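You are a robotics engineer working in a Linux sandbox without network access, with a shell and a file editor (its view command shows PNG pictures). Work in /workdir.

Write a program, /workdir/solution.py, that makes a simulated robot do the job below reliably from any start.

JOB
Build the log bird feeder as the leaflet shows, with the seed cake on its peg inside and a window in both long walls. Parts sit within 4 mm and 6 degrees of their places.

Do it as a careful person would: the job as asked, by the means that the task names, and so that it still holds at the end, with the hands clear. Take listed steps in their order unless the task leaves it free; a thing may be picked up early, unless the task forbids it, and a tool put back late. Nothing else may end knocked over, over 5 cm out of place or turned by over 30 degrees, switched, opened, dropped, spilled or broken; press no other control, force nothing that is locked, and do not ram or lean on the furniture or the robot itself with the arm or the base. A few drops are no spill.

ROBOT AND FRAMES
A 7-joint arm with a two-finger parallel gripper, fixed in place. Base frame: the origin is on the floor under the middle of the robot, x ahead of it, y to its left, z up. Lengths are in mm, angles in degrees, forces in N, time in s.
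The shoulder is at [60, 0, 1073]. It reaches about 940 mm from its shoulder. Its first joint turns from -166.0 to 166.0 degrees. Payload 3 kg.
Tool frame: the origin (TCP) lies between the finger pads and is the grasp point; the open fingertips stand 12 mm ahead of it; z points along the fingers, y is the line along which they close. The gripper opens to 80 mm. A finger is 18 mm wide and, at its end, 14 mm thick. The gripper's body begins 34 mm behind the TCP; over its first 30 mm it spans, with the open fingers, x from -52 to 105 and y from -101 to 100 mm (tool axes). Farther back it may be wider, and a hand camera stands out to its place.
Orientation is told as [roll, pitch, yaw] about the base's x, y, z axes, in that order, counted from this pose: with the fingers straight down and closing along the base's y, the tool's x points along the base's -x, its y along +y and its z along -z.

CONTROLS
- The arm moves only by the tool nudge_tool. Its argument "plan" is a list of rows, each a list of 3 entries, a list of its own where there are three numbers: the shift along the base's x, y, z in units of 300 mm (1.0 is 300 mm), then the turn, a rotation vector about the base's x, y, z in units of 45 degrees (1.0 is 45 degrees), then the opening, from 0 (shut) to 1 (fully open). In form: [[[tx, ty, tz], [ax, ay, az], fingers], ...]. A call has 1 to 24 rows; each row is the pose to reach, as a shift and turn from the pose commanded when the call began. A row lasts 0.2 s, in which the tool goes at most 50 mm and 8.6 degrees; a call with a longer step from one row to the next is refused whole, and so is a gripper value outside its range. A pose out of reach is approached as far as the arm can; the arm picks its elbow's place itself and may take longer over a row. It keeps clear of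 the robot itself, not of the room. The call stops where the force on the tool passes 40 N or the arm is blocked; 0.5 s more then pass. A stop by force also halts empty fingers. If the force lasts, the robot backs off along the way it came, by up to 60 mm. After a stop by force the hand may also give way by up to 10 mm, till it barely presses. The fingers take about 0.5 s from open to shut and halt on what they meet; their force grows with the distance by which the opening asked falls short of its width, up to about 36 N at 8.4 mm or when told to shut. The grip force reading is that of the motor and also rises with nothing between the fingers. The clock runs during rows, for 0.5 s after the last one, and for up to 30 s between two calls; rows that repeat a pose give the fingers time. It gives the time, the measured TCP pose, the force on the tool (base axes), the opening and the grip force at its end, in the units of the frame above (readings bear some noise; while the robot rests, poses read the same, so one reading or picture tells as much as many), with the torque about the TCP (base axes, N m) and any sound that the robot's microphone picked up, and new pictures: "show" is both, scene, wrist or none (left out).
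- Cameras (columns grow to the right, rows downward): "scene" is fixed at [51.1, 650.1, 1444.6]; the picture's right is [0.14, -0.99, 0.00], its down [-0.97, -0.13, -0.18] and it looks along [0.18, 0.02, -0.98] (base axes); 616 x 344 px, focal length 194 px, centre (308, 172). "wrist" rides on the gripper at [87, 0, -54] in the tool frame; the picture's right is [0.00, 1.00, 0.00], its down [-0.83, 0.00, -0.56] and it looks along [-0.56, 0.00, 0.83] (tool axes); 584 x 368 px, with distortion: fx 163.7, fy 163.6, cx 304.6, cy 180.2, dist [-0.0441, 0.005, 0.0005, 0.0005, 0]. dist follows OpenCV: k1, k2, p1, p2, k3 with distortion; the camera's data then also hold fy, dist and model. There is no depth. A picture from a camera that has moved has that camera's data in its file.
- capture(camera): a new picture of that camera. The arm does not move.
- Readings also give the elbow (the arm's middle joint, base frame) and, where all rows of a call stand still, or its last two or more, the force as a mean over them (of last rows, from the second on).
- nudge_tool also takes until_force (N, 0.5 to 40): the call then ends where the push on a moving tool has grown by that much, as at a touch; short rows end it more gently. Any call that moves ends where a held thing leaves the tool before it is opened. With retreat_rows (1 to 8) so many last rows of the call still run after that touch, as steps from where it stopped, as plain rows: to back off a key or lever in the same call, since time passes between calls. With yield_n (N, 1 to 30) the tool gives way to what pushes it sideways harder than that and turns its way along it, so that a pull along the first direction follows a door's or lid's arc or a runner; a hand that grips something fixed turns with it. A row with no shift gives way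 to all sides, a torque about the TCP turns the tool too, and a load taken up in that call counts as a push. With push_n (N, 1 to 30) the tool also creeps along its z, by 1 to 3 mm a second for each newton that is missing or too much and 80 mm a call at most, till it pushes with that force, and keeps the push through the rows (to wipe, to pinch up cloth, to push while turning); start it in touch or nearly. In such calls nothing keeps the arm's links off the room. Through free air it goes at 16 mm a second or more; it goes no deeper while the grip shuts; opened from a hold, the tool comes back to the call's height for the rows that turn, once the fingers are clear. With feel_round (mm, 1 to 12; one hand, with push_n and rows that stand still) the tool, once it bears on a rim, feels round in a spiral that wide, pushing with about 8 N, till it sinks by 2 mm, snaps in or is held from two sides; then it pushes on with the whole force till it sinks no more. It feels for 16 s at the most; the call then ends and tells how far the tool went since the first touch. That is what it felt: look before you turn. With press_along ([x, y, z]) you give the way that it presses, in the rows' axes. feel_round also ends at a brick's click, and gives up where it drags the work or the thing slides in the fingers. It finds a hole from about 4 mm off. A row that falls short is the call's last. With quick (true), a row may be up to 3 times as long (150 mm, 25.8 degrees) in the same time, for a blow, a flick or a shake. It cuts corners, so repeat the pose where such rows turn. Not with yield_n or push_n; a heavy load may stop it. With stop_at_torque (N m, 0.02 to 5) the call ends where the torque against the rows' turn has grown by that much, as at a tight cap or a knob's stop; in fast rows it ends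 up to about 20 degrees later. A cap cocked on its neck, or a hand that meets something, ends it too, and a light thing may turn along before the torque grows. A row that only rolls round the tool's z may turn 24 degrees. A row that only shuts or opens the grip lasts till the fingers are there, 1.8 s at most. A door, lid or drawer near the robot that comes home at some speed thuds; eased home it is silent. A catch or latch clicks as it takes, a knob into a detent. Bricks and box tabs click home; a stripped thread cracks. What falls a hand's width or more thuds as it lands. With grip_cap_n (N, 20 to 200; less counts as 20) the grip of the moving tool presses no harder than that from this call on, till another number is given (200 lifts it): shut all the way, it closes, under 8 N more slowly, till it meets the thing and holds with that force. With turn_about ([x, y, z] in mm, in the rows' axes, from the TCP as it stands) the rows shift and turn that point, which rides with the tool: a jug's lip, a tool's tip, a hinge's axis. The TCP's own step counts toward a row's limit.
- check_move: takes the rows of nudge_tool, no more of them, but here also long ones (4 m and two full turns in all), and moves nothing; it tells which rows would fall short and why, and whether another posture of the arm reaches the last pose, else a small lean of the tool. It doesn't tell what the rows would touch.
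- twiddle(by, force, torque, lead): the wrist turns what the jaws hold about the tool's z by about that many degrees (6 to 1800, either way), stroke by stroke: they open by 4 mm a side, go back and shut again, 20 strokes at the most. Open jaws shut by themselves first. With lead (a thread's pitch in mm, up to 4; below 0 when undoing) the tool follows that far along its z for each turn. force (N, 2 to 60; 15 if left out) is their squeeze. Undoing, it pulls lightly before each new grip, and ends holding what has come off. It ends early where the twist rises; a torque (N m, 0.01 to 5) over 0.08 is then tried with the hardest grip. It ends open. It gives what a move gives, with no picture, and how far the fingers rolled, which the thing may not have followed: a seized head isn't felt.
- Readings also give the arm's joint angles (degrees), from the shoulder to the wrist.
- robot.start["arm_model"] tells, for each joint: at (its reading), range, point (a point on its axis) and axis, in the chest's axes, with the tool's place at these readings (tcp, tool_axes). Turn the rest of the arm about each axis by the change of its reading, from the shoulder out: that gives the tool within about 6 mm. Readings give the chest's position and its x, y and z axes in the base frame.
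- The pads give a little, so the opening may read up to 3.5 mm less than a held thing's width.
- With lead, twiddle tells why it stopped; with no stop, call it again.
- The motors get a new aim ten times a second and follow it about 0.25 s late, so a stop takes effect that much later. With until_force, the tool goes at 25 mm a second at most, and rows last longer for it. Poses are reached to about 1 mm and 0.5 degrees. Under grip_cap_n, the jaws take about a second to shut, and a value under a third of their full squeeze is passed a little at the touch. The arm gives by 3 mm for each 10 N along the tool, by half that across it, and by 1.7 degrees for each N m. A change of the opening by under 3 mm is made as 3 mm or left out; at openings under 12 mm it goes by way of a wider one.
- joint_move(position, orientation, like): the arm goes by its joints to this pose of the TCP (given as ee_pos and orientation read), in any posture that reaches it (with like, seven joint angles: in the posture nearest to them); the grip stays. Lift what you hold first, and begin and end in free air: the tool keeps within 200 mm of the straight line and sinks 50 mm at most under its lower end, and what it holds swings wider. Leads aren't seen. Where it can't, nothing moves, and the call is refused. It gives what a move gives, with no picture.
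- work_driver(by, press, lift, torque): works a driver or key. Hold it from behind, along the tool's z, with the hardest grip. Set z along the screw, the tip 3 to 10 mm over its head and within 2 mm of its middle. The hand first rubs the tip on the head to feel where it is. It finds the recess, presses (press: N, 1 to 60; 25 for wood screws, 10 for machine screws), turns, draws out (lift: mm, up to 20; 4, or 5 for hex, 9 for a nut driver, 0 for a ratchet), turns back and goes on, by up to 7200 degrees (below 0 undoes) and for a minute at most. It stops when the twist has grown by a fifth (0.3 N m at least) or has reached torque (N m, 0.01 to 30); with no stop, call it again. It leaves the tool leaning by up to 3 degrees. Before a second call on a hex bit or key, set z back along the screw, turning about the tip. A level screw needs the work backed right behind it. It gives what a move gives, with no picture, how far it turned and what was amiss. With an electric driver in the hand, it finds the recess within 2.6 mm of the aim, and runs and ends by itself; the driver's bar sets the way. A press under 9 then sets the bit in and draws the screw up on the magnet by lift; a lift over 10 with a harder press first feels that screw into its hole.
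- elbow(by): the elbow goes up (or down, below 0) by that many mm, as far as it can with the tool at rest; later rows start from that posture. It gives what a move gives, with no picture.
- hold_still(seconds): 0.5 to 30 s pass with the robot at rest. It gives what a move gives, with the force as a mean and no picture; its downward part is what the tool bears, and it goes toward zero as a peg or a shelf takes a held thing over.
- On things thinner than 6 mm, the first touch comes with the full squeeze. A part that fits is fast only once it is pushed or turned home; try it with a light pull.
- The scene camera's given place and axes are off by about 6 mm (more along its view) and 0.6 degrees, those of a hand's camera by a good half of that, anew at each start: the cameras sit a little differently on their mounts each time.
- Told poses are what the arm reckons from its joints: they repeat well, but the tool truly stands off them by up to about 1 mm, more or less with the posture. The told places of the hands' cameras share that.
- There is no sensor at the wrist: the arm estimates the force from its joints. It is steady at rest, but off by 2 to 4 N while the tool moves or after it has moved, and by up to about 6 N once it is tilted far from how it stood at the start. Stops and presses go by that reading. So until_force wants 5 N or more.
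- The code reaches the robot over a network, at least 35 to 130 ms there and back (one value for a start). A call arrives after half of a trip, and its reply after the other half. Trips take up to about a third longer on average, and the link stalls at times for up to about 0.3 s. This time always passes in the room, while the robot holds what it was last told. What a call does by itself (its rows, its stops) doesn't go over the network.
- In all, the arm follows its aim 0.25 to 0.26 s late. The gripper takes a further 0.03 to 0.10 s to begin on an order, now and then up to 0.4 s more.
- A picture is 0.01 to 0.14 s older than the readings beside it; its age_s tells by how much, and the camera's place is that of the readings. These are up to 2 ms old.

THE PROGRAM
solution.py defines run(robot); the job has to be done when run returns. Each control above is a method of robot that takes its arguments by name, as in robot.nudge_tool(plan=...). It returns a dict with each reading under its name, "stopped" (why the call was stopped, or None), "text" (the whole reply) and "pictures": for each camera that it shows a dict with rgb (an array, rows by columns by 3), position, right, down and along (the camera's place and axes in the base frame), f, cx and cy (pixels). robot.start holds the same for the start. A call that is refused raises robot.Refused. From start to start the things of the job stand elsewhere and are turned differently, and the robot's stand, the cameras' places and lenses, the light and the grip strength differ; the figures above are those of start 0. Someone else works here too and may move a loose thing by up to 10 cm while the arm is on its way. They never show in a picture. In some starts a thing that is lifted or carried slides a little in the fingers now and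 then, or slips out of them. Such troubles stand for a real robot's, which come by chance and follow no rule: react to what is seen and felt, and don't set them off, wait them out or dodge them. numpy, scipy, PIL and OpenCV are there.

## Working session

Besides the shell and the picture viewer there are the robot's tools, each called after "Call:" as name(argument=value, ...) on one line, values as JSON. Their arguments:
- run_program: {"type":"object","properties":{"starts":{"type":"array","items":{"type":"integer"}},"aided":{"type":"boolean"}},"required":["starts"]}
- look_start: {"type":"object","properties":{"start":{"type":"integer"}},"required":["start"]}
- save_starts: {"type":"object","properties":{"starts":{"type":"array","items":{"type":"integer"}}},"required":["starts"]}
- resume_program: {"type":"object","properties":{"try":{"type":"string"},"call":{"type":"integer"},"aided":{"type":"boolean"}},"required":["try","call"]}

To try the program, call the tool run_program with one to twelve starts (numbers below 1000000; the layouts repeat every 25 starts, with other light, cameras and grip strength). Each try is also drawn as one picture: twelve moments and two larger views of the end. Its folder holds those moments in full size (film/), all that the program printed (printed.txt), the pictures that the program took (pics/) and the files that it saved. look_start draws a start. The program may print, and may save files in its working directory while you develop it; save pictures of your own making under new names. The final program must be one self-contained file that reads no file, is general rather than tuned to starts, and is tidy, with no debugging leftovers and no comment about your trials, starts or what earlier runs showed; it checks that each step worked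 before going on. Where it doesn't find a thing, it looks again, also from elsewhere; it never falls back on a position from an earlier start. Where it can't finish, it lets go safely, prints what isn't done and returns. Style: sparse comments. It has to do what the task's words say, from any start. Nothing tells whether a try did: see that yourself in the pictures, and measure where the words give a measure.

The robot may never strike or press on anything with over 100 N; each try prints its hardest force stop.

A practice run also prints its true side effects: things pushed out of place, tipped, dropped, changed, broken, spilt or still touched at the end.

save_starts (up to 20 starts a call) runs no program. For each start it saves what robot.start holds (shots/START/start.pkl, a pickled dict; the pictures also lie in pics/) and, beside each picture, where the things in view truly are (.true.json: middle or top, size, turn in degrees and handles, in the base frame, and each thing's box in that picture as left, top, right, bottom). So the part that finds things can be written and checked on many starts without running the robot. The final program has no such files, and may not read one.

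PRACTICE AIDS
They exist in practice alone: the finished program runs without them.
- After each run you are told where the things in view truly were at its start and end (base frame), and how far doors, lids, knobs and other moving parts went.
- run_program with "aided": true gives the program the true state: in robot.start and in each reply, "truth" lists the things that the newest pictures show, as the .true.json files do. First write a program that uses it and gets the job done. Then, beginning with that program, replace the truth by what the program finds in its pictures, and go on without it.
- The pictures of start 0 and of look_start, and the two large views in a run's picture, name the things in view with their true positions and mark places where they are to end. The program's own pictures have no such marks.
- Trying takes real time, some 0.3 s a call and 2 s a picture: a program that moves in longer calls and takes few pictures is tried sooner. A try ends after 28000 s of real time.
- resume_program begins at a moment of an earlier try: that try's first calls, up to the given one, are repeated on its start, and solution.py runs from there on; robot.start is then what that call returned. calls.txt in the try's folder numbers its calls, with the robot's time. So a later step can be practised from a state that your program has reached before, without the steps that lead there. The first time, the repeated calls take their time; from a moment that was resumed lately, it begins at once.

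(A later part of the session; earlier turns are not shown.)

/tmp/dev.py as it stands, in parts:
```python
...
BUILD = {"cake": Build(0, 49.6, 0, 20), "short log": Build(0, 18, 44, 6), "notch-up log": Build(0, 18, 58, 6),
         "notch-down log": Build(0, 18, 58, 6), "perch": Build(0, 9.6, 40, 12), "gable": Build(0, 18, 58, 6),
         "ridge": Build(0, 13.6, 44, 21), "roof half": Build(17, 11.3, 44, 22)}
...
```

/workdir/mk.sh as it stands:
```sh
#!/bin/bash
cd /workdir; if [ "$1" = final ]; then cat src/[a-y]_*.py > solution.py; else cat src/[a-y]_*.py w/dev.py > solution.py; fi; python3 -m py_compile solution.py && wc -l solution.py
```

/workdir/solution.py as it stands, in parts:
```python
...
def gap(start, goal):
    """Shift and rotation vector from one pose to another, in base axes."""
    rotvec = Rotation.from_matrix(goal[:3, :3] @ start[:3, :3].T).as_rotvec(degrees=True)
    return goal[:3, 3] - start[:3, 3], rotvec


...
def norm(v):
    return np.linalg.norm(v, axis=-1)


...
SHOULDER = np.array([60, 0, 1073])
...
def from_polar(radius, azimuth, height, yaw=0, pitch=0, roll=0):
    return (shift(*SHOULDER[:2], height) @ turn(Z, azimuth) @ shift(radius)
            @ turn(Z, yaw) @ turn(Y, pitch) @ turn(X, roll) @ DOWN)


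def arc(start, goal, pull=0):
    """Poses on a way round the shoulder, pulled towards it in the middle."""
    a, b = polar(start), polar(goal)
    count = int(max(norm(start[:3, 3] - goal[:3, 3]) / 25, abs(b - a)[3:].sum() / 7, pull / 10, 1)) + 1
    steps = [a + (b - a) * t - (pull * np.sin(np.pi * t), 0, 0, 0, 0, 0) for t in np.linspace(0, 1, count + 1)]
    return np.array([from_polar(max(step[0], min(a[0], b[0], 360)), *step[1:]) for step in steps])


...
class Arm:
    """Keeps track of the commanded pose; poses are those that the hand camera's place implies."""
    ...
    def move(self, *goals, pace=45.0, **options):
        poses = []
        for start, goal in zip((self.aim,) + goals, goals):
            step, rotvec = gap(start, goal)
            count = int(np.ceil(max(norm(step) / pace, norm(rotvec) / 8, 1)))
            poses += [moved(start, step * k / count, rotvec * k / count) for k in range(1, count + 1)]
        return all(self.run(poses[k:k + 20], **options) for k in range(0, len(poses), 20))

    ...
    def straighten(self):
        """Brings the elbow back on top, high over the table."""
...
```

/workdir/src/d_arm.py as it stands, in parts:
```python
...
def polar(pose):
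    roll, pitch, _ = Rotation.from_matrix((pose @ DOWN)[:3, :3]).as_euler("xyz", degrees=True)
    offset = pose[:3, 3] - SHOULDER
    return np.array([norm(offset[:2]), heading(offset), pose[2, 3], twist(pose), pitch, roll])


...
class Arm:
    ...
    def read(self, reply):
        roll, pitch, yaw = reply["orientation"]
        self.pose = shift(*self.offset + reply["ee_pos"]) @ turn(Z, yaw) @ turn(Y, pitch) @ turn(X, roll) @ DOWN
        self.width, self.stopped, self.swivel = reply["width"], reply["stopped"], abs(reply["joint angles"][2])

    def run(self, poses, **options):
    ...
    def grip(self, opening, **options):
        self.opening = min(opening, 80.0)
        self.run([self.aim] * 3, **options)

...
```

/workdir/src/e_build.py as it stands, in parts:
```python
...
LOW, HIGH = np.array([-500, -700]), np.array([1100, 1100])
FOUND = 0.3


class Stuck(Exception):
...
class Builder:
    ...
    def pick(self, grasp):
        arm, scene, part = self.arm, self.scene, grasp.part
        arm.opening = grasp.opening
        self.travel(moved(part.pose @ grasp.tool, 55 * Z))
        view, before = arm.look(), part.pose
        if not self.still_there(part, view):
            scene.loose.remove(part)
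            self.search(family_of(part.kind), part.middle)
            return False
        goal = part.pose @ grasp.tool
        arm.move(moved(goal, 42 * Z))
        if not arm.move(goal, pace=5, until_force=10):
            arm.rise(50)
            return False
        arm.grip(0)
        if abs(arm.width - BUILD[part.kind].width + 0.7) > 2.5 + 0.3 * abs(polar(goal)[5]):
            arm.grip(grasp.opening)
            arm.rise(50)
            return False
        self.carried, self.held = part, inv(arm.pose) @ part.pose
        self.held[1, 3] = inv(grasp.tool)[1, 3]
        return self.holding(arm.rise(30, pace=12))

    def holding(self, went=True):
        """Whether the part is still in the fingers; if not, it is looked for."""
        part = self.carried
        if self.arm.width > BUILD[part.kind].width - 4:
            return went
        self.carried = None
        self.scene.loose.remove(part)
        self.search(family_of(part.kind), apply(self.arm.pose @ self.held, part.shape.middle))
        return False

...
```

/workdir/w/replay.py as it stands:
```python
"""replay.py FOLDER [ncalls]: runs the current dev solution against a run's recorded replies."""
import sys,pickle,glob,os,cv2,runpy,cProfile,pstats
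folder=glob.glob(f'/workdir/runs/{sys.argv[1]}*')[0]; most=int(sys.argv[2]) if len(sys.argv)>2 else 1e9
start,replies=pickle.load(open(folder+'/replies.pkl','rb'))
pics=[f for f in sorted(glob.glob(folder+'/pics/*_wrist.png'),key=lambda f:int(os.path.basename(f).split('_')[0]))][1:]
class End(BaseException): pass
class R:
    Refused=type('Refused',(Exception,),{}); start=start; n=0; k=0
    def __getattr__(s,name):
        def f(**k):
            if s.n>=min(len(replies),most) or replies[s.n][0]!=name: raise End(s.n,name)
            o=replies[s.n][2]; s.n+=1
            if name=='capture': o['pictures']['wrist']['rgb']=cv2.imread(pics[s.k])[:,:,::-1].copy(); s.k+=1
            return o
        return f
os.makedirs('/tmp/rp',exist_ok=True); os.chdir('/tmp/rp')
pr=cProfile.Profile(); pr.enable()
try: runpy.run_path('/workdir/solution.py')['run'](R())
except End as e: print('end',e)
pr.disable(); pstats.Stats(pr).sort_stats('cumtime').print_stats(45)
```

```bash
cd /workdir; ls runs/020_start6/pics; python3 - <<'EOF'
import cv2,glob,numpy as np
f=sorted(glob.glob('/workdir/runs/020_start6/pics/*_wrist.png'))[-3:]
cv2.imwrite('/workdir/w/a.png',np.hstack([cv2.resize(cv2.imread(x)[100:300,200:410],None,fx=2,fy=2,interpolation=cv2.INTER_CUBIC) for x in f]))
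EOF
```

```text
084_wrist.json
084_wrist.png
085_wrist.json
085_wrist.png
089_wrist.json
089_wrist.png
```

View /workdir/w/a.png

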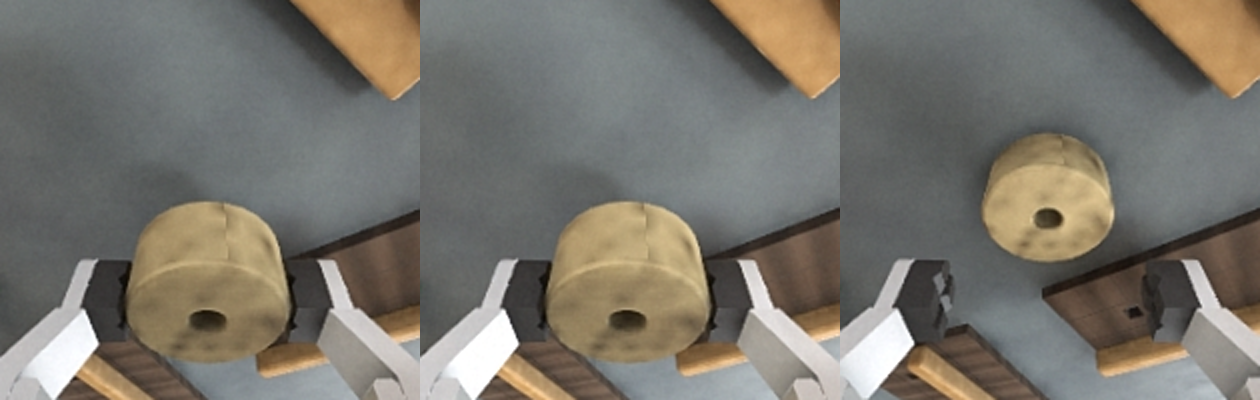

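```bash
cd /workdir; cat src/[a-y]_*.py > solution.py; cat >> solution.py <<'EOF'

def run(robot):
    a = Arm(robot)
    for w in (46, 53, 45, 53, 44, 53, 43, 53):
        o = robot.nudge_tool(plan=[[[0,0,0],[0,0,0],w/80]]*4)
        print(w, o["width"], o["finger_force"], o["wrist_force"])
    o = robot.nudge_tool(plan=[[[0,0,k*10/300],[0,0,0],60/80] for k in range(1,5)], show="wrist")
EOF
```

```text
(no output)
```

Call:
resume_program(try="019_start6", call=64)

```text
start 6: the program ran to its end; ended at 159 s after 9 calls; force stops 0; side effects: none; picture: runs/021_start6/film.png
truly, at the start (base frame, mm): 
truly, at the end (base frame, mm): 
46 45.1 2.8 [1.1, 0.4, 0.7]
53 52.8 0.1 [1.3, 0.5, -0.1]
45 43.5 4.2 [1.3, 0.2, 0.5]
53 53.4 0.1 [1.3, 0.4, -0.1]
44 42.2 4.0 [1.3, 0.4, 0.3]
53 53.1 0.0 [1.3, 0.4, -0.1]
43 41.3 5.2 [1.3, 0.4, 0.3]
53 53.4 0.1 [1.3, 0.5, -0.1]
```

```bash
cd /workdir; cp /tmp/dev.py solution.py; OMP_NUM_THREADS=1 python3 w/replay.py 019 62 | cut -c1-150
```

```text
real 52 s, 28 pictures
end (62, 'nudge_tool')
         6409838 function calls (6397145 primitive calls) in 53.895 seconds

   Ordered by: cumulative time
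   List reduced from 2021 to 45 due to restriction <45>

   ncalls  tottime  percall  cumtime  percall filename:lineno(function)
        1    0.000    0.000   52.276   52.276 /workdir/solution.py:1367(run)
        1    0.000    0.000   52.275   52.275 /workdir/solution.py:1312(run)
     96/2    0.001    0.000   52.274   26.137 /workdir/solution.py:1350(g)
        1    0.033    0.033   50.492   50.492 /workdir/solution.py:1069(survey)
        7    0.005    0.001   23.826    3.404 /workdir/solution.py:579(detect)
        2    0.763    0.381   17.904    8.952 /workdir/solution.py:619(__init__)
       81    0.017    0.000   15.538    0.192 /workdir/solution.py:456(__init__)
     1149    0.969    0.001   12.032    0.010 /workdir/solution.py:465(layer)
      102    0.822    0.008   10.223    0.100 /workdir/solution.py:505(best_matches)
      190    0.005    0.000   10.046    0.053 /workdir/solution.py:558(settle)
      663    9.246    0.014    9.246    0.014 {filter2D}
   321573    8.878    0.000    8.878    0.000 {method 'reduce' of 'numpy.ufunc' objects}
     1587    6.984    0.004    7.526    0.005 /workdir/solution.py:437(likeness)
      192    0.083    0.000    7.148    0.037 /workdir/solution.py:372(fit)
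     7986    0.193    0.000    6.174    0.001 /workdir/solution.py:289(sees)
     3444    0.113    0.000    5.966    0.002 /workdir/solution.py:340(visible_edges)
    19950    2.827    0.000    5.264    0.000 /workdir/solution.py:274(project)
    20184    2.218    0.000    4.931    0.000 /workdir/solution.py:174(hides)
     4713    0.250    0.000    4.739    0.001 {built-in method builtins.sum}
       47    0.001    0.000    4.687    0.100 /workdir/solution.py:573(identify)
    91364    0.092    0.000    4.584    0.000 /workdir/solution.py:52(norm)
     3987    0.070    0.000    3.921    0.001 /workdir/solution.py:358(edge_terms)
    10815    0.020    0.000    3.356    0.000 /workdir/solution.py:297(sample)
    10815    3.227    0.000    3.227    0.000 {remap}
     4551    0.292    0.000    3.010    0.001 /workdir/solution.py:309(find_edges)
     9135    0.849    0.000    2.833    0.000 /workdir/solution.py:285(framed)
     4551    0.511    0.000    2.573    0.001 /workdir/solution.py:301(edge_strength)
        2    0.048    0.024    2.528    1.264 /workdir/solution.py:393(calibrate)
      190    0.061    0.000    2.369    0.012 /workdir/solution.py:523(evidence)
   168553    2.063    0.000    2.108    0.000 /workdir/solution.py:35(apply)
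        1    0.001    0.001    2.060    2.060 /workdir/solution.py:600(find_leaflet)
    10653    0.013    0.000    2.016    0.000 {method 'all' of 'numpy.ndarray' objects}
     1230    1.832    0.001    1.832    0.001 /workdir/solution.py:462(<genexpr>)
        1    0.000    0.000    1.780    1.780 /workdir/solution.py:1306(build)
        1    0.000    0.000    1.778    1.778 /workdir/solution.py:1280(do_step)
        7    0.020    0.003    1.713    0.245 /workdir/solution.py:810(grasp)
    13653    0.306    0.000    1.621    0.000 /workdir/solution.py:306(<genexpr>)
        1    0.000    0.000    1.619    1.619 <frozen runpy>:269(run_path)
    267/2    0.004    0.000    1.592    0.796 {built-in method builtins.exec}
        1    0.000    0.000    1.592    1.592 <frozen runpy>:91(_run_module_code)
        1    0.000    0.000    1.592    1.592 <frozen runpy>:65(_run_code)
        1    0.003    0.003    1.592    1.592 /workdir/solution.py:1(<module>)
   121240    0.051    0.000    1.568    0.000 {method 'max' of 'numpy.ndarray' objects}
```

```bash
cd /workdir; python3 - <<'EOF'
p='/workdir/src/d_arm.py'; s=open(p).read()
s=s.replace('''        self.width, self.stopped, self.swivel = reply["width"], reply["stopped"], abs(reply["joint angles"][2])
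''','''        self.width, self.squeeze = reply["width"], reply["finger_force"]
        self.stopped, self.swivel = reply["stopped"], abs(reply["joint angles"][2])
''')
open(p,'w').write(s)
p='/workdir/src/e_build.py'; s=open(p).read()
s=s.replace('''        arm.grip(0)
        if abs(arm.width - BUILD[part.kind].width + 0.7) > 2.5 + 0.3 * abs(polar(goal)[5]):
''','''        for opening in SOFT_GRIP if part.kind == "cake" else (0,):
            arm.grip(opening)
        if not self.gripped(part, 0.3 * abs(polar(goal)[5])):
''')
s=s.replace('''    def holding(self, went=True):''','''    def gripped(self, part, slack=0.0):
        if part.kind == "cake":
            return self.arm.squeeze > 0.9
        return abs(self.arm.width - BUILD[part.kind].width + 0.7) < 2.5 + slack

    def holding(self, went=True):''')
s=s.replace('''        if self.arm.width > BUILD[part.kind].width - 4:
''','''        if self.gripped(part, 4):
''')
s=s.replace('''FOUND = 0.3
''','''FOUND = 0.3
SOFT_GRIP = (54, 45.8)  # openings that press the cake with about 3 N
''')
open(p,'w').write(s)
EOF
./mk.sh; echo "019_start6 0" > resume.txt
```

```text
1391 solution.py
```

Call:
resume_program(try="019_start6", call=59)

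```text
start 6: the program crashed; ended at 668 s after 325 calls; force stops 0; side effects: bf roof1 on the floor; picture: runs/022_start6/film.png
truly, at the start (base frame, mm): 
truly, at the end (base frame, mm): feeder floor middle [314.0, 327.0, 758.0], turned -132.0 degrees; short log middle [288.0, 274.0, 817.0], turned 138.0 degrees; short log middle [365.0, 361.0, 817.0], turned 138.0 degrees; window log middle [358.0, 287.0, 780.0], turned -132.0 degrees; window log middle [292.0, 346.0, 780.0], turned 48.0 degrees; short log middle [364.0, 361.0, 793.0], turned 138.0 degrees; window log middle [293.0, 347.0, 805.0], turned 48.0 degrees; window log middle [358.0, 288.0, 805.0], turned 48.0 degrees; short log middle [364.0, 360.0, 768.0], turned 138.0 degrees; gable middle [359.0, 288.0, 842.0], turned 48.0 degrees; roof half middle [367.0, 364.0, 854.0], turned 48.0 degrees; gable middle [293.0, 347.0, 842.0], turned 48.0 degrees; roof half middle [270.0, 42.0, 24.0], turned 16.0 degrees; ridge beam middle [326.0, 318.0, 866.0], turned -42.0 degrees; perch middle [261.0, 376.0, 773.0], turned -133.0 degrees; fan vane middle [-96.0, 739.0, 766.0], turned 45.0 degrees
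real 1507 s, 68 pictures
Traceback (most recent call last):
  File "solution.py", line 1386, in run
    _run(robot)
    ~~~~^^^^^^^
  File "solution.py", line 1324, in run
    builder.build()
    ~~~~~~~~~~~~~^^
  File "solution.py", line 1316, in build
    self.do_step(step)
    ~~~~~~~~~~~~^^^^^^
  File "solution.py", line 1385, in <lambda>
    Builder.do_step = lambda b, k: None if k < st["step"] else do(b, k)
                                                               ~~^^^^^^
  File "solution.py", line 1360, in g
    r = f(s, *a, **k)
  File "solution.py", line 1304, in do_step
    if self.pick(grasp if wanted or not rescue or rescue.tool is None else rescue):
       ~~~~~~~~~^^^^^^^^^^^^^^^^^^^^^^^^^^^^^^^^^^^^^^^^^^^^^^^^^^^^^^^^^^^^^^^^^^
  File "solution.py", line 1360, in g
    r = f(s, *a, **k)
  File "solution.py", line 1169, in pick
    self.search(family_of(part.kind), part.middle)
    ~~~~~~~~~~~^^^^^^^^^^^^^^^^^^^^^^^^^^^^^^^^^^^
  File "solution.py", line 1361, in g
    if after: after(s, c, r, *a, **k)
              ~~~~~^^^^^^^^^^^^^^^^^^
  File "<string>", line 10, in <lambda>
IndexError: list index out of range
```

```bash
cd /workdir; cat runs/022_start6/log.txt | cut -c1-170 | head -330
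```

```text
  59  119  142 === STEP 0 cake
  59  119  143 pick cake [484. 270. 751.] c1.8 x0 z20 p-0 r0 open 72
  62  128  159   there True cake 0.64 [ 0.42 -0.11 -0.    0.    0.   -2.19]
  66  134  167 STOP stopped in row 2: the held thing left the tool; the commanded pose is now the measured one [483.9, 270.9, 759.4] [0.8, -0.3, -0.8] 45.4
  68  136  170   PICK FAILED 71.4
  68  136  171 pick cake [485. 269. 751.] c1.8 x0 z20 p-0 r0 open 72
  70  138  174   there True cake 0.61 [-0.1   0.92 -0.   -0.    0.   -0.18]
  74  144  181 STOP stopped in row 3: the held thing left the tool; the commanded pose is now the measured one [484.9, 271.7, 760.3] [0.9, 0.9, -0.7] 46.1
  78  152  201   held 0.55 [ 5.19  0.12 -2.85  0.14 -1.66  0.01] w 45.8
  78  152  201   house [ 0.21 -0.35  0.37 -0.    0.    0.04]
  78  152  201   slot [0. 0. 0. 0. 0. 0.]
  79  153  204   insert from [ 0.22 -0.12 23.21  0.25 -0.16 -0.08]
  80  155  210      down [-0.1  -0.12 15.31  0.25 -0.16 -0.08] [2.2, 0.3, -0.3]
  81  157  214      ring [ 0.57 -0.34 14.11  0.25 -0.16 -0.08] [0.9, -1.3, -1.1]
  82  159  218      down [ 1.01 -0.27 -2.19  0.25 -0.16 -0.08] [0.3, 0.4, -0.2]
  82  159  218   inserted
  85  162  225   house [-0.38  0.53  0.06 -0.    0.   -0.04]
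  85  162  225   slot [0. 0. 0. 0. 0. 0.]
  85  162  225   seated 0.68 [ 2.14  0.2  -0.    0.   -0.    0.01]
  85  162  225 === STEP 1 short log
  85  162  225 pick short log [249. 456. 752.] c1.3 x0 z20 p-0 r0 open 40
  87  166  231   there True short log 0.89 [-0.11  0.01  0.    0.   -0.   -0.04]
  90  171  238   grip 17.3 32.0
  93  176  254   held 0.74 [-0.22  0.15  0.85 -0.59 -0.02 -0.07] w 17.3
  93  176  254   house [-0.14 -0.14 -0.17 -0.    0.   -0.05]
  93  176  254   slot [0. 0. 0. 0. 0. 0.]
  94  178  257   insert from [ 0.06 -0.45  9.18  0.11 -0.02  0.07]
  95  179  260      down [-0.4   0.21  5.58  0.11 -0.02  0.07] [0.5, -0.9, -0.5]
  96  181  265      ring [ 0.23 -0.04  4.58  0.11 -0.02 -0.03] [-0.1, -0.7, -1.8]
  97  182  269      down [ 0.44  0.02  0.78  0.11 -0.02  0.07] [0.5, -0.9, 0.2]
  97  182  269   inserted
 100  185  274   house [-0.4  -0.45 -0.07 -0.    0.   -0.03]
 100  185  274   slot [0. 0. 0. 0. 0. 0.]
 100  185  274   seated 0.76 [ 0.12 -0.15 -0.    0.   -0.    0.01]
 100  185  274 pick short log [161. 534. 752.] c1.4 x-9 z20 p-0 r0 open 40
 102  190  282   there True short log 0.82 [ 0.12  0.08  0.    0.   -0.   -0.01]
 105  195  287   grip 17.3 32.0
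 109  202  307   held 0.65 [-0.29  0.09  0.32 -0.17 -0.02 -0.11] w 17.3
 109  202  307   house [ 0.67 -0.14  0.21 -0.    0.   -0.  ]
 109  202  307   slot [0. 0. 0. 0. 0. 0.]
 110  203  309   insert from [ 0.54  0.29  8.75  0.13 -0.22  0.01]
 111  204  314      down [ 0.16 -0.32  0.32 -0.07 -0.02  0.01] [-0.7, -0.7, -0.5]
 111  204  314   inserted
 114  208  320   house [-0.03  0.14 -0.17 -0.   -0.    0.04]
 114  208  320   slot [0. 0. 0. 0. 0. 0.]
 114  208  321   seated 0.70 [ 0.35 -0.33 -0.   -0.    0.   -0.08]
 114  208  321 === STEP 2 notch-up log
 114  208  321 pick notch-up log [205. 719. 752.] c3.6 x-36 z20 p-0 r0 open 40
 116  213  331   there True notch-up log 0.75 [ 0.74 -0.46  0.    0.    0.   -0.2 ]
 119  217  341   grip 17.3 32.0
 123  227  374   held 0.75 [-0.11  0.06  0.58  0.07  0.    0.03] w 17.3
 123  227  374   house [ 0.09 -0.16  0.3   0.   -0.    0.09]
 123  227  374   slot [-0.24 -0.2   0.    0.   -0.    0.09]
 124  228  376   insert from [-0.21 -0.17  8.62  0.17  0.2   0.03]
 125  230  382      down [-0.21 -0.1   0.74  0.17  0.    0.03] [1.2, -0.3, 1.5]
 125  230  382   inserted
 128  233  388   house [ 0.    0.44 -0.34 -0.   -0.    0.05]
 128  233  388   slot [-0.3  -0.2   0.    0.   -0.    0.06]
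 128  233  388   seated 0.76 [-0.17 -0.39  0.    0.    0.   -0.09]
 128  233  389 pick notch-up log [154. 757. 752.] c3.6 x-36 z20 p-0 r0 open 40
 131  241  401   there True notch-up log 0.77 [ 0.21  0.07  0.    0.   -0.   -0.04]
 134  246  409   grip 17.6 31.4
 138  256  448   held 0.80 [-0.06 -0.02  1.11 -0.03 -0.07 -0.11] w 17.6
 138  256  448   house [ 0.22 -0.2   0.18  0.   -0.   -0.05]
 138  256  448   slot [-0.33 -0.18  0.    0.   -0.    0.02]
 139  257  451   insert from [-0.2   0.08  8.59  0.07 -0.07  0.08]
 140  259  457      down [-0.44 -0.4   0.69  0.07 -0.07  0.08] [1.7, -1.7, -1.9]
 140  259  457   inserted
 143  262  464   house [-0.09 -0.17 -0.05  0.   -0.    0.  ]
 143  262  464   slot [-0.37 -0.18  0.    0.   -0.   -0.  ]
 143  262  464   seated 0.77 [-0.13 -0.55  0.    0.    0.   -0.05]
 143  262  464 === STEP 3 short log
 143  262  465 pick short log [ 34. 485. 752.] c1.3 x0 z20 p-0 r0 open 40
 146  268  475   there True short log 0.78 [-0.06 -0.37  0.    0.   -0.   -0.23]
 149  273  484   grip 17.3 31.7
 152  279  500   held 0.72 [-0.16  0.14  0.38 -0.03  0.09  0.19] w 17.3
 152  279  500   house [-0.33 -0.   -0.06 -0.    0.    0.02]
 152  279  500   slot [-0.7   0.53  0.   -0.   -0.    0.  ]
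 153  280  503   insert from [-0.02  0.37  8.37  0.17 -0.01  0.06]
 154  281  507      down [ 0.05 -0.13  6.47  0.17 -0.11  0.06] [0.1, -1.2, -0.5]
 155  283  515      ring [ 0.4  -0.39  6.27  0.07 -0.11 -0.04] [2.2, -2.9, 3.1]
 156  286  523      ring [ 0.69 -0.91  6.37  0.07 -0.01  0.06] [3.7, -2.3, 2.3]
 157  289  535      ring [ 1.34 -0.59  4.77  0.27  0.19 -0.34] [2.9, -2.2, -1.6]
 158  291  542      down [ 1.57  0.31  1.18  0.27  0.29 -0.24] [1.5, -1.1, -0.6]
 158  291  542   inserted
 161  294  549   house [-0.35 -1.07  0.24 -0.   -0.   -0.52]
 161  294  549   slot [ 0.78 -0.53  0.    0.    0.    0.05]
 161  294  549   seated 0.78 [ 0.35  0.51  0.    0.    0.   -0.05]
 161  294  550 pick short log [ 99. 586. 752.] c1.3 x0 z20 p0 r0 open 40
 163  298  558   there True short log 0.86 [-0.05 -0.1   0.    0.    0.   -0.18]
 166  303  566   grip 17.3 31.9
 169  309  583   held 0.73 [ 0.11 -0.21  0.52 -0.07 -0.03  0.1 ] w 17.3
 169  309  583   house [ 0.45 -0.26  0.32 -0.   -0.   -0.01]
 169  309  583   slot [-0.75  0.55  0.01 -0.   -0.    0.08]
 170  310  586   insert from [-0.32 -0.06  8.24 -0.17  0.07  0.2 ]
 171  312  592      down [-0.49  0.2   0.34 -0.07 -0.03  0.2 ] [1.1, 0.3, 0.4]
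 171  312  592   inserted
 174  315  600   house [ 0.21  0.23 -0.04  0.   -0.    0.02]
 174  315  600   slot [-0.76  0.55  0.01 -0.   -0.    0.11]
 174  315  600   seated 0.81 [-0.42  0.02  0.    0.    0.   -0.  ]
 174  315  600 === STEP 4 notch-down log
 174  315  600 pick notch-down log [296. 672. 752.] c2.9 x9 z23 p10 r0 open 32
 176  320  611   there True notch-down log 0.84 [-0.13 -0.2  -0.    0.    0.   -0.09]
 179  325  619   grip 17.0 31.7
 183  331  636   held 0.71 [ 0.11 -0.04 -0.09  0.05 -0.09 -0.03] w 17.0
 183  331  636   house [-0.64 -0.22 -0.08  0.   -0.    0.05]
 183  331  636   slot [-0.35 -1.19  0.01  0.   -0.    0.06]
 184  332  639   insert from [ 0.08  0.32  8.89  0.05 -0.09 -0.17]
 185  335  647      down [ 0.57  0.23  0.89  0.05 -0.09 -0.17] [1.4, -0.7, -0.1]
 185  335  647   inserted
 188  338  655   house [ 0.08  0.18 -0.2   0.   -0.    0.06]
 188  338  655   slot [ 0.45  1.23  0.01 -0.   -0.    0.05]
 188  338  655   seated 0.80 [ 0.29  0.38  0.    0.    0.   -0.26]
 188  338  655 pick notch-down log [284. 723. 752.] c2.8 x0 z23 p-10 r0 open 40
 190  343  665   there True notch-down log 0.75 [-0.14 -0.13 -0.    0.   -0.   -0.08]
 193  347  673   grip 17.3 32.0
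 197  354  695   held 0.54 [-0.01  0.11 -0.12 -0.01  0.05  0.18] w 17.3
 197  354  695   house [ 0.1   0.45  0.49  0.   -0.   -0.01]
 197  354  695   slot [-0.4  -1.24  0.01  0.    0.    0.04]
 198  355  697   insert from [ 0.21  0.39  9.24 -0.11  0.15  0.3 ]
 199  357  704      down [ 0.47  0.45  0.44 -0.11  0.05  0.3 ] [0.1, -0.7, 4.2]
 199  357  704   inserted
 202  361  714   house [-0.2  -0.03  0.17  0.   -0.   -0.  ]
 202  361  714   slot [ 0.55  1.28  0.01 -0.   -0.    0.01]
 202  361  715   seated 0.74 [0.4  0.29 0.   0.   0.   0.22]
 202  361  715 === STEP 5 short log
 202  361  715 pick short log [-31. 659. 752.] c1.3 x0 z20 p0 r0 open 40
 205  370  731   there True short log 0.88 [ 0.07 -0.29 -0.   -0.   -0.   -0.1 ]
 208  375  738   grip 17.3 31.7
 212  383  761   held 0.73 [-0.08 -0.05  0.25  0.03 -0.01  0.05] w 17.3
 212  383  761   house [-0.05 -0.46 -0.01  0.    0.   -0.06]
 212  383  761   slot [-1.6   0.91  0.01  0.    0.   -0.14]
 213  384  764   insert from [-0.13  0.69  8.68 -0.07 -0.21  0.01]
 214  385  769      down [-0.74  0.43  5.88 -0.07  0.29  0.01] [1.4, -0.6, 1.1]
 215  388  778      ring [ 0.32  0.45  5.58 -0.07  0.29  0.21] [-0.6, 0.2, 2.6]
 216  390  787      ring [ 0.55  0.09  5.38 -0.07  0.19  0.21] [0.8, -0.9, 3.8]
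 217  394  797      ring [ 1.41  0.22  3.98  0.03  0.19 -0.29] [0.4, -0.6, -1.5]
 218  395  801      down [ 2.02  0.66  0.88  0.13 -0.31 -0.29] [0.3, 0.4, 2.8]
 218  395  801   inserted
 221  398  807   house [-0.22  0.38 -0.82 -0.    0.   -0.41]
 221  398  807   slot [-1.44  0.94  0.01  0.   -0.   -0.14]
 221  398  807   seated 0.78 [1.83 0.29 0.   0.   0.   0.21]
 221  398  807 pick short log [112. 813. 752.] c4.2 x-18 z20 p-10 r0 open 40
 224  405  814   there True short log 0.79 [ 0.22 -0.07  0.    0.   -0.   -0.01]
 227  410  819   grip 17.3 32.3
 231  417  833   held 0.56 [-0.54 -0.03  0.31 -0.01  0.11 -0.11] w 17.3
 231  417  833   house [ 0.99 -0.56  0.54 -0.   -0.    0.05]
 231  417  833   slot [-1.36  0.94  0.01  0.   -0.   -0.13]
 232  418  834   insert from [ 0.19 -0.34  8.61  0.19  0.01 -0.2 ]
 233  420  837      down [-0.24 -0.35  6.51  0.19  0.01 -0.3 ] [1.1, -0.7, 1.7]
 234  422  843      ring [ 0.81 -0.6   4.51  0.19  0.01 -0.3 ] [0.8, -1.3, -1.6]
 235  424  847      down [ 0.97 -0.16  0.91  0.19  0.01 -0.2 ] [1.7, -1.4, 1.2]
 235  424  847   inserted
 238  427  851   house [ 0.03 -0.37 -0.01  0.   -0.    0.1 ]
 238  427  851   slot [ 1.36 -0.96  0.01 -0.    0.   -0.16]
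 238  427  851   seated 0.72 [ 0.29 -0.35  0.    0.    0.   -0.25]
 238  427  851 === STEP 6 perch
 238  427  852 pick perch [573. 102. 757.] c7.8 x0 z35 p-0 r0 open 32
 240  432  856   straighten [-10.2, 13.5, 53.8, 142.8, -1.5, 29.9, -93.0] [52.0, -12.5, -7.7, 133.7, 10.0, 59.2, -98.2]
 242  436  860   there True perch 0.72 [ 0.68  0.35  0.    0.   -0.   -0.19]
 245  440  866   grip 9.3 31.6
 249  448  883   held 0.59 [-0.59  0.32  0.21  1.06  1.13 -0.08] w 9.3
 249  448  884   house [-0.39  0.23  0.31  0.   -0.   -0.04]
 249  448  884   slot [0. 0. 0. 0. 0. 0.]
 250  449  885   insert from [ 0.19  0.22 14.82  0.46  0.23  0.05]
 251  451  890      down [ 0.28  0.22 -0.78  0.36  0.43 -0.06] [0.3, -1.8, 6.1]
 251  451  890   inserted
 254  455  899   house [ 0.02  0.16  0.35  0.   -0.   -0.08]
 254  455  899   slot [0. 0. 0. 0. 0. 0.]
 254  455  899   seated 0.74 [-0.04 -0.1  -0.    0.    0.   -0.17]
 254  455  899 === STEP 7 gable
 254  455  899 pick gable [459. 548. 764.] c0.0 x0 z20 p-0 r0 open 40
 256  459  907   there True gable 0.55 [ 0.12  0.21 -0.    0.   -0.   -0.19]
 259  464  915   grip 17.6 31.9
 262  469  933   held 0.67 [ 0.57  0.17  1.09  0.1  -0.72 -0.02] w 17.6
 262  469  933   house [-0.12  0.13 -0.57 -0.   -0.    0.14]
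 262  469  933   slot [-1.2  -0.66  0.01  0.    0.    1.  ]
 263  470  936   insert from [-0.73  0.    8.96  0.3   0.08 -0.15]
 264  472  942      down [ 0.85 -0.02  7.37  0.3  -0.22 -0.25] [1.3, 0.0, 1.6]
 265  474  951      ring [ 0.39 -0.52  6.77  0.2  -0.42 -0.15] [0.5, -1.6, 2.1]
 266  477  963      ring [ 0.43 -0.67  4.97  0.4   0.08  0.05] [1.1, -0.7, -1.4]
 267  478  970      down [ 1.6   0.    1.47  0.3  -0.12  0.05] [-0.2, -1.6, 1.7]
 267  478  970   inserted
 270  481  976   house [ 0.46  0.36 -0.32 -0.    0.    0.26]
 270  481  976   slot [ 1.2   0.69  0.01 -0.   -0.    1.02]
 270  481  976   seated 0.56 [ 1.2   0.03  0.    0.    0.   -0.25]
 270  481  976 pick gable [351. 629. 764.] c0.0 x0 z23 p-0 r0 open 40
 272  486  984   there True gable 0.59 [ 0.44 -0.13 -0.    0.   -0.   -0.07]
 275  491  992   grip 17.6 32.1
 278  496 1005   held 0.61 [-0.63  0.05 -0.95  0.23  0.83 -0.11] w 17.6
 278  496 1005   house [ 0.02  0.14  0.95  0.    0.   -0.18]
 278  496 1005   slot [-1.47 -0.7   0.01  0.    0.    0.98]
 279  497 1008   insert from [-0.44 -0.33  8.54  0.33  0.13 -0.17]
 280  499 1014      down [-0.45 -0.06 -0.86  0.33  0.53 -0.17] [1.5, 0.5, 3.9]
 280  499 1014   inserted
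 283  502 1020   house [-0.17 -0.1  -0.08  0.    0.   -0.05]
 283  502 1020   slot [ 1.43  0.7   0.01 -0.   -0.    0.96]
 283  502 1021   seated 0.53 [-0.23 -0.06  0.    0.    0.   -0.07]
 283  502 1021 === STEP 8 ridge
 283  502 1021 pick ridge [487.  70. 760.] c0.0 x0 z20 p-0 r0 open 36
 286  509 1030   there True ridge 0.79 [ 0.2   0.32  0.    0.    0.   -0.12]
 289  513 1036   grip 13.4 31.9
 292  519 1051   held 0.68 [-0.27 -0.05  0.91  0.03  0.2  -0.26] w 13.4
 292  519 1051   house [ 0.19 -0.12 -0.23 -0.   -0.    0.23]
 292  519 1051   slot [-0.73  1.81  0.01  0.   -0.    0.76]
 293  520 1054   insert from [-0.71  0.75 23.56  0.23  0.1  -0.21]
 294  523 1061      down [-0.53  0.21  1.86  0.13  0.1  -0.21] [1.4, -1.5, 0.9]
 294  523 1061   inserted
 297  526 1067   house [-0.02 -0.32 -0.13 -0.   -0.   -0.05]
 297  526 1067   slot [ 0.79 -1.8   0.02 -0.    0.    0.75]
 297  526 1068   NOT SEATED 0.78 [-0.91  0.16  2.96 -0.14  0.83 -0.16]
 297  526 1068 pick ridge [327. 317. 868.] c0.0 x0 z14 p-0 r0 open 36
 299  528 1071   there True ridge 0.81 [-0.04 -0.   -0.   -0.   -0.    0.01]
 302  532 1079   grip 13.8 32.4
 305  535 1088   held 0.72 [-0.29 -0.01 -0.95  0.03 -0.74 -0.03] w 13.8
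 305  535 1088   house [-0.1   0.18  0.33 -0.   -0.    0.02]
 305  535 1088   slot [-0.8   1.79  0.02  0.   -0.    0.75]
 306  536 1091   insert from [-0.4   0.53 23.59  0.39 -0.01 -0.2 ]
 307  540 1103      down [-0.31  0.07  2.19  0.29  0.09 -0.2 ] [0.6, 0.2, -0.3]
 307  540 1103   inserted
 310  542 1109   house [-0.18 -0.22 -0.14 -0.   -0.   -0.04]
 310  542 1109   slot [ 0.87 -1.78  0.02 -0.    0.    0.72]
 310  542 1109   NOT SEATED 0.81 [-0.23 -0.07  3.4   0.02 -0.19 -0.18]
 310  542 1109 pick ridge [327. 317. 868.] c0.0 x0 z14 p-0 r0 open 36
 312  544 1113   there True ridge 0.71 [ 0.07  0.14 -0.    0.    0.    0.03]
 315  549 1123   grip 13.8 31.6
 318  552 1132   held 0.71 [-0.52 -0.05 -1.97 -0.01  0.57 -0.17] w 13.8
 318  552 1132   house [ 0.25  0.22 -0.   -0.   -0.   -0.  ]
 318  552 1132   slot [-0.88  1.78  0.02  0.   -0.    0.71]
 319  553 1135   insert from [-0.54  0.35 23.93  0.51  0.28 -0.21]
 320  556 1145      down [-0.71  0.36  1.83  0.51  0.38 -0.31] [1.4, -0.8, 1.0]
 320  556 1145   inserted
 323  559 1152   house [-0.1  -0.23 -0.26 -0.   -0.    0.  ]
 323  559 1152   slot [ 0.91 -1.78  0.02 -0.    0.    0.72]
 323  559 1152   seated 0.73 [-0.51  0.18  0.    0.    0.   -0.24]
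 323  559 1152 === STEP 9 roof half
 323  559 1152 pick roof half [568. 360. 749.] c1.3 x0 z20 p0 r0 open 33
 325  563 1159   there True roof half 0.74 [ 0.46 -0.63  0.   -0.    0.   -0.17]
 328  568 1167   grip 11.5 31.6
 331  573 1182   held 0.60 [-0.03 -0.07  0.92 -0.31  0.17 -0.07] w 11.5
 331  573 1182   house [ 1.9  -0.07 -1.06 -0.    0.   -0.47]
 331  573 1182   slot [-1.73  1.61  0.74  0.   -0.29  0.66]
 332  574 1185   insert from [  0.68 -10.33  23.03  -0.51   0.01   0.04]
 333  576 1192      down [ 0.05 -8.52 19.41 -0.91  0.01  0.04] [0.0, -0.7, 0.8]
 334  578 1201      ring [ 0.56 -8.5  17.77 -0.41 -0.04 -0.09] [2.2, -0.8, 0.2]
 335  581 1214      down [ 0.41 -0.41  2.61 -0.31 -0.04 -0.09] [2.0, -0.2, 1.0]
 336  583 1224      ring [ 0.77 -1.13  2.14 -0.21  0.06 -0.05] [2.7, 1.7, 3.2]
 337  586 1238      ring [ 1.3  -1.38  2.07 -0.31  0.01  0.04] [-0.9, -0.2, 3.6]
 338  589 1253      ring [ 1.69 -1.18  2.21 -0.41  0.05 -0.05] [0.4, -1.6, 3.2]
 339  593 1274      ring [ 2.27 -1.33  2.14 -0.41 -0.04 -0.09] [-0.7, -1.8, 3.2]
 339  593 1274   INSERT FAILED
 341  595 1282   held 0.60 [ 0.04 -0.07 -0.05 -0.17 -0.01  0.13] w 11.5
 341  595 1282   house [-2.14  0.35 -0.05 -0.   -0.    0.16]
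 341  595 1282   slot [-1.73  1.61  0.74  0.   -0.29  0.66]
 342  596 1284   insert from [  0.04 -10.44  22.51  -0.48  -0.11  -0.06]
 343  600 1299      down [ 0.13 -0.63  2.02 -0.48 -0.02 -0.02] [0.1, -1.4, 1.0]
 344  602 1310      ring [ 0.52 -0.85  1.84 -0.28  0.07  0.02] [-0.4, 0.9, 2.2]
 345  605 1322      ring [ 0.48 -1.74  1.77 -0.28  0.07  0.02] [-1.0, -0.2, 3.0]
 346  608 1339      ring [ 1.41 -1.96  1.39 -0.38  0.11 -0.07] [-1.1, -0.3, 3.5]
 347  612 1361      ring [ 2.01 -1.24  1.69 -0.58 -0.03 -0.25] [-1.2, 0.3, 4.4]
 347  612 1361   INSERT FAILED
 349  614 1371   held 0.59 [ 0.02  0.12 -0.04  0.03  0.   -0.01] w 11.5
 349  614 1371   house [-1.22 -0.26  0.05 -0.    0.   -0.2 ]
 349  614 1371   slot [-1.73  1.61  0.74  0.   -0.29  0.66]
 350  616 1374   insert from [  0.2  -10.5   22.34  -0.44  -0.29  -0.16]
 351  619 1388      down [ 0.15 -0.8   1.98 -0.34 -0.07 -0.17] [0.1, -2.5, 1.0]
 351  619 1388   inserted
 354  622 1400   house [ 3.29  0.26  0.62 -0.   -0.    0.85]
 354  622 1400   slot [-1.73  1.63  0.75  0.   -0.31  0.69]
 354  622 1400   seated 0.66 [ 0.63  2.18  0.97 -0.    0.22 -0.5 ]
 354  622 1400 pick roof half [690. 194. 749.] c1.3 x0 z20 p-0 r0 open 33
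 356  626 1408   there True roof half 0.68 [-0.63 -0.19  0.   -0.   -0.    0.09]
 359  631 1415   grip 11.5 32.2
 362  638 1433   TRAVEL FAILED [330.2   50.22 890.27  87.73  -0.06 -23.8 ] [338.7   49.33 927.1   85.37  -0.   -22.8 ] finger_force: 32.4
joint angles: [73.2, -28.5, -41.3, 173.7, -68.8, 14.4, -37.5]
elbow: [84.1, -107.9, 1380.1]
out of reach, approached as far as the arm can: row 4 (row 4: the arm would meet the robot's body; short by 10.0 mm and 3.0 degrees)
joints allow a turn about the tool's z of: [150.0, -10.0]
chest position: [0.0, 0.0, 1073.1]
chest axes: [[1.0, 0.0, 0.0], [0.0, 1.0, 0.0], [0.0, 0.0, 1.0]]
 362  638 1433 pick roof half [690. 194. 749.] c1.3 x0 z20 p-0 r0 open 33
 363  643 1442 SOUND thud
 365  644 1446   there False roof half 0.68 [0. 0. 0. 0. 0. 0.]
 365  644 1446   SEARCH ['roof half'] [689.58 193.55 749.4 ]
 367  646 1451   look [699.  17. 940.  -0.  -0.  -0.] [ 50.  42. -42.  88.  30.  61. -16.]
 369  649 1458   look [673.  20. 979.  67.  -0.   0.] [ 48.  31. -34.  95.  19.  60. -78.]
 384  668 1507 Traceback (most recent call last):
  File "solution.py", line 1386, in run
    _run(robot)
    ~~~~^^^^^^^
  File "solution.py", line 1324, in run
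    builder.build()
    ~~~~~~~~~~~~~^^
  File "solution.py", line 1316, in build
    self.do_step(step)
    ~~~~~~~~~~~~^^^^^^
  File "solution.py", line 1385, in <lambda>
    Builder.do_step = lambda b, k: None if k < st["step"] else do(b, k)
                                                               ~~^^^^^^
  File "solution.py", line 1360, in g
    r = f(s, *a, **k)
  File "solution.py", line 1304, in do_step
    if self.pick(grasp if wanted or not rescue or rescue.tool is None else rescue):
       ~~~~~~~~~^^^^^^^^^^^^^^^^^^^^^^^^^^^^^^^^^^^^^^^^^^^^^^^^^^^^^^^^^^^^^^^^^^
  File "solution.py", line 1360, in g
    r = f(s, *a, **k)
  File "solution.py", line 1169, in pick
    self.search(family_of(part.kind), part.middle)
    ~~~~~~~~~~~^^^^^^^^^^^^^^^^^^^^^^^^^^^^^^^^^^^
  File "solution.py", line 1361, in g
    if after: after(s, c, r, *a, **k)
              ~~~~~^^^^^^^^^^^^^^^^^^
  File "<string>", line 10, in <lambda>
IndexError: list index out of range

 384  668 1507 END pics 68
```

View /workdir/runs/022_start6/film.png

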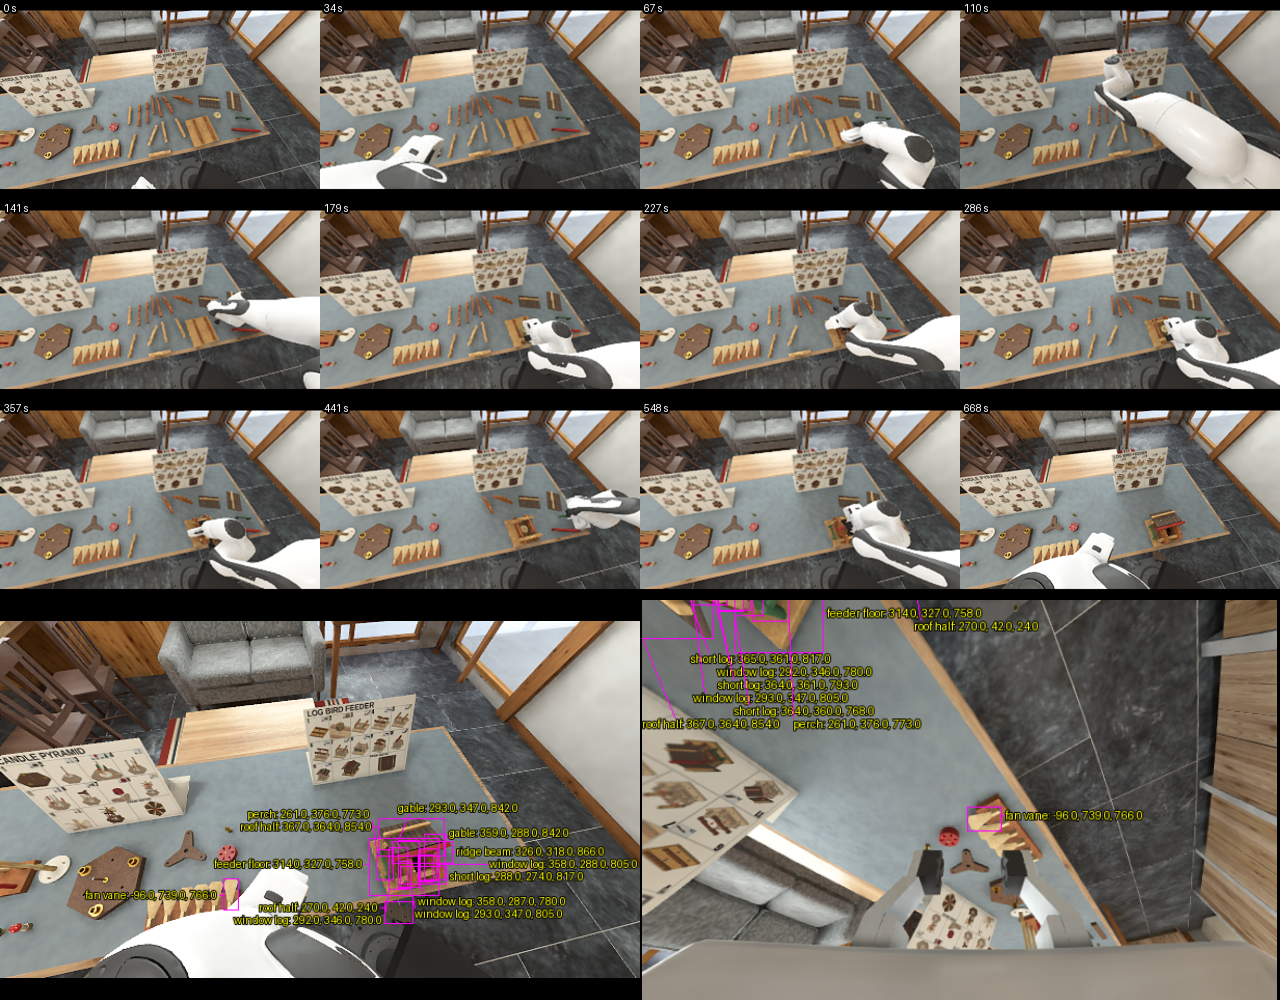

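```bash
cd /workdir
cat src/[a-y]_*.py > solution.py; cat >> solution.py <<'EOF'

def run(robot):
    import time, os
    t0 = time.time()
    out = open("log.txt", "w")
    a = Arm(robot)
    az = polar(a.aim)[1]
    az = 50 if az > 45 else 0
    a.move(*arc(a.aim, from_polar(480, az, 1065))); a.straighten()
    def ok(*p):
        g = from_polar(*p); m = from_polar(480, *p[1:])
        poses = list(arc(a.aim, m)[::3]) + [m] + list(arc(m, g)[1:])
        plan = [[(s / 300).tolist(), (r / 45).tolist(), 1] for s, r in (gap(a.aim, q) for q in poses)]
        t = robot.check_move(plan=plan[-24:])["text"]
        return "every row" in t, t
    for z in (765, 890):
      for yaw, pitch, roll in ((0, 0, 0), (90, 0, 0), (170, 0, 0), (0, -20, 0), (90, 0, -12), (90, 0, -24), (90, 20, -12), (90, 20, -24), (90, -20, -24), (-90, 0, 12), (-90, 0, 24)):
        lo, hi, why = 200, 440, ""
        while hi - lo > 8:
            mid = (lo + hi) / 2
            good, t = ok(mid, az, z, yaw, pitch, roll)
            if good: hi = mid
            else: lo, why = mid, t
        g = from_polar(hi, az, z, yaw, pitch, roll); axis = g[:3, 2]; back = SHOULDER - (g[:3, 3] - 207 * axis); along = back @ axis
        print(az, z, yaw, pitch, roll, "r", hi, "stretch %.0f" % np.hypot(along, norm(back - along * axis) - 88), "wr %.0f" % norm(back[:2]), why[why.find("(") + 1:][:60], file=out, flush=True)
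    print(t0, time.time())
EOF
```

```text
(no output)
```

Call:
run_program(starts=[6,1,2,5])

```text
start 6: the program ran to its end; ended at 13 s after 113 calls; force stops 0; side effects: none; picture: runs/023_start6/film.png
truly, at the start (base frame, mm): 
truly, at the end (base frame, mm): 
1798287494.1315413 1798287608.5967948

start 1: the program ran to its end; ended at 17 s after 113 calls; force stops 0; side effects: none; picture: runs/023_start1/film.png
truly, at the start (base frame, mm): 
truly, at the end (base frame, mm): 
1798287501.684567 1798287621.4680955

start 2: the program ran to its end; ended at 12 s after 113 calls; force stops 0; side effects: none; picture: runs/023_start2/film.png
truly, at the start (base frame, mm): 
truly, at the end (base frame, mm): 
1798287493.4563882 1798287605.3053446

start 5: the program ran to its end; ended at 18 s after 113 calls; force stops 0; side effects: none; picture: runs/023_start5/film.png
truly, at the start (base frame, mm): 
truly, at the end (base frame, mm): 
1798287500.2359931 1798287619.1482537
```

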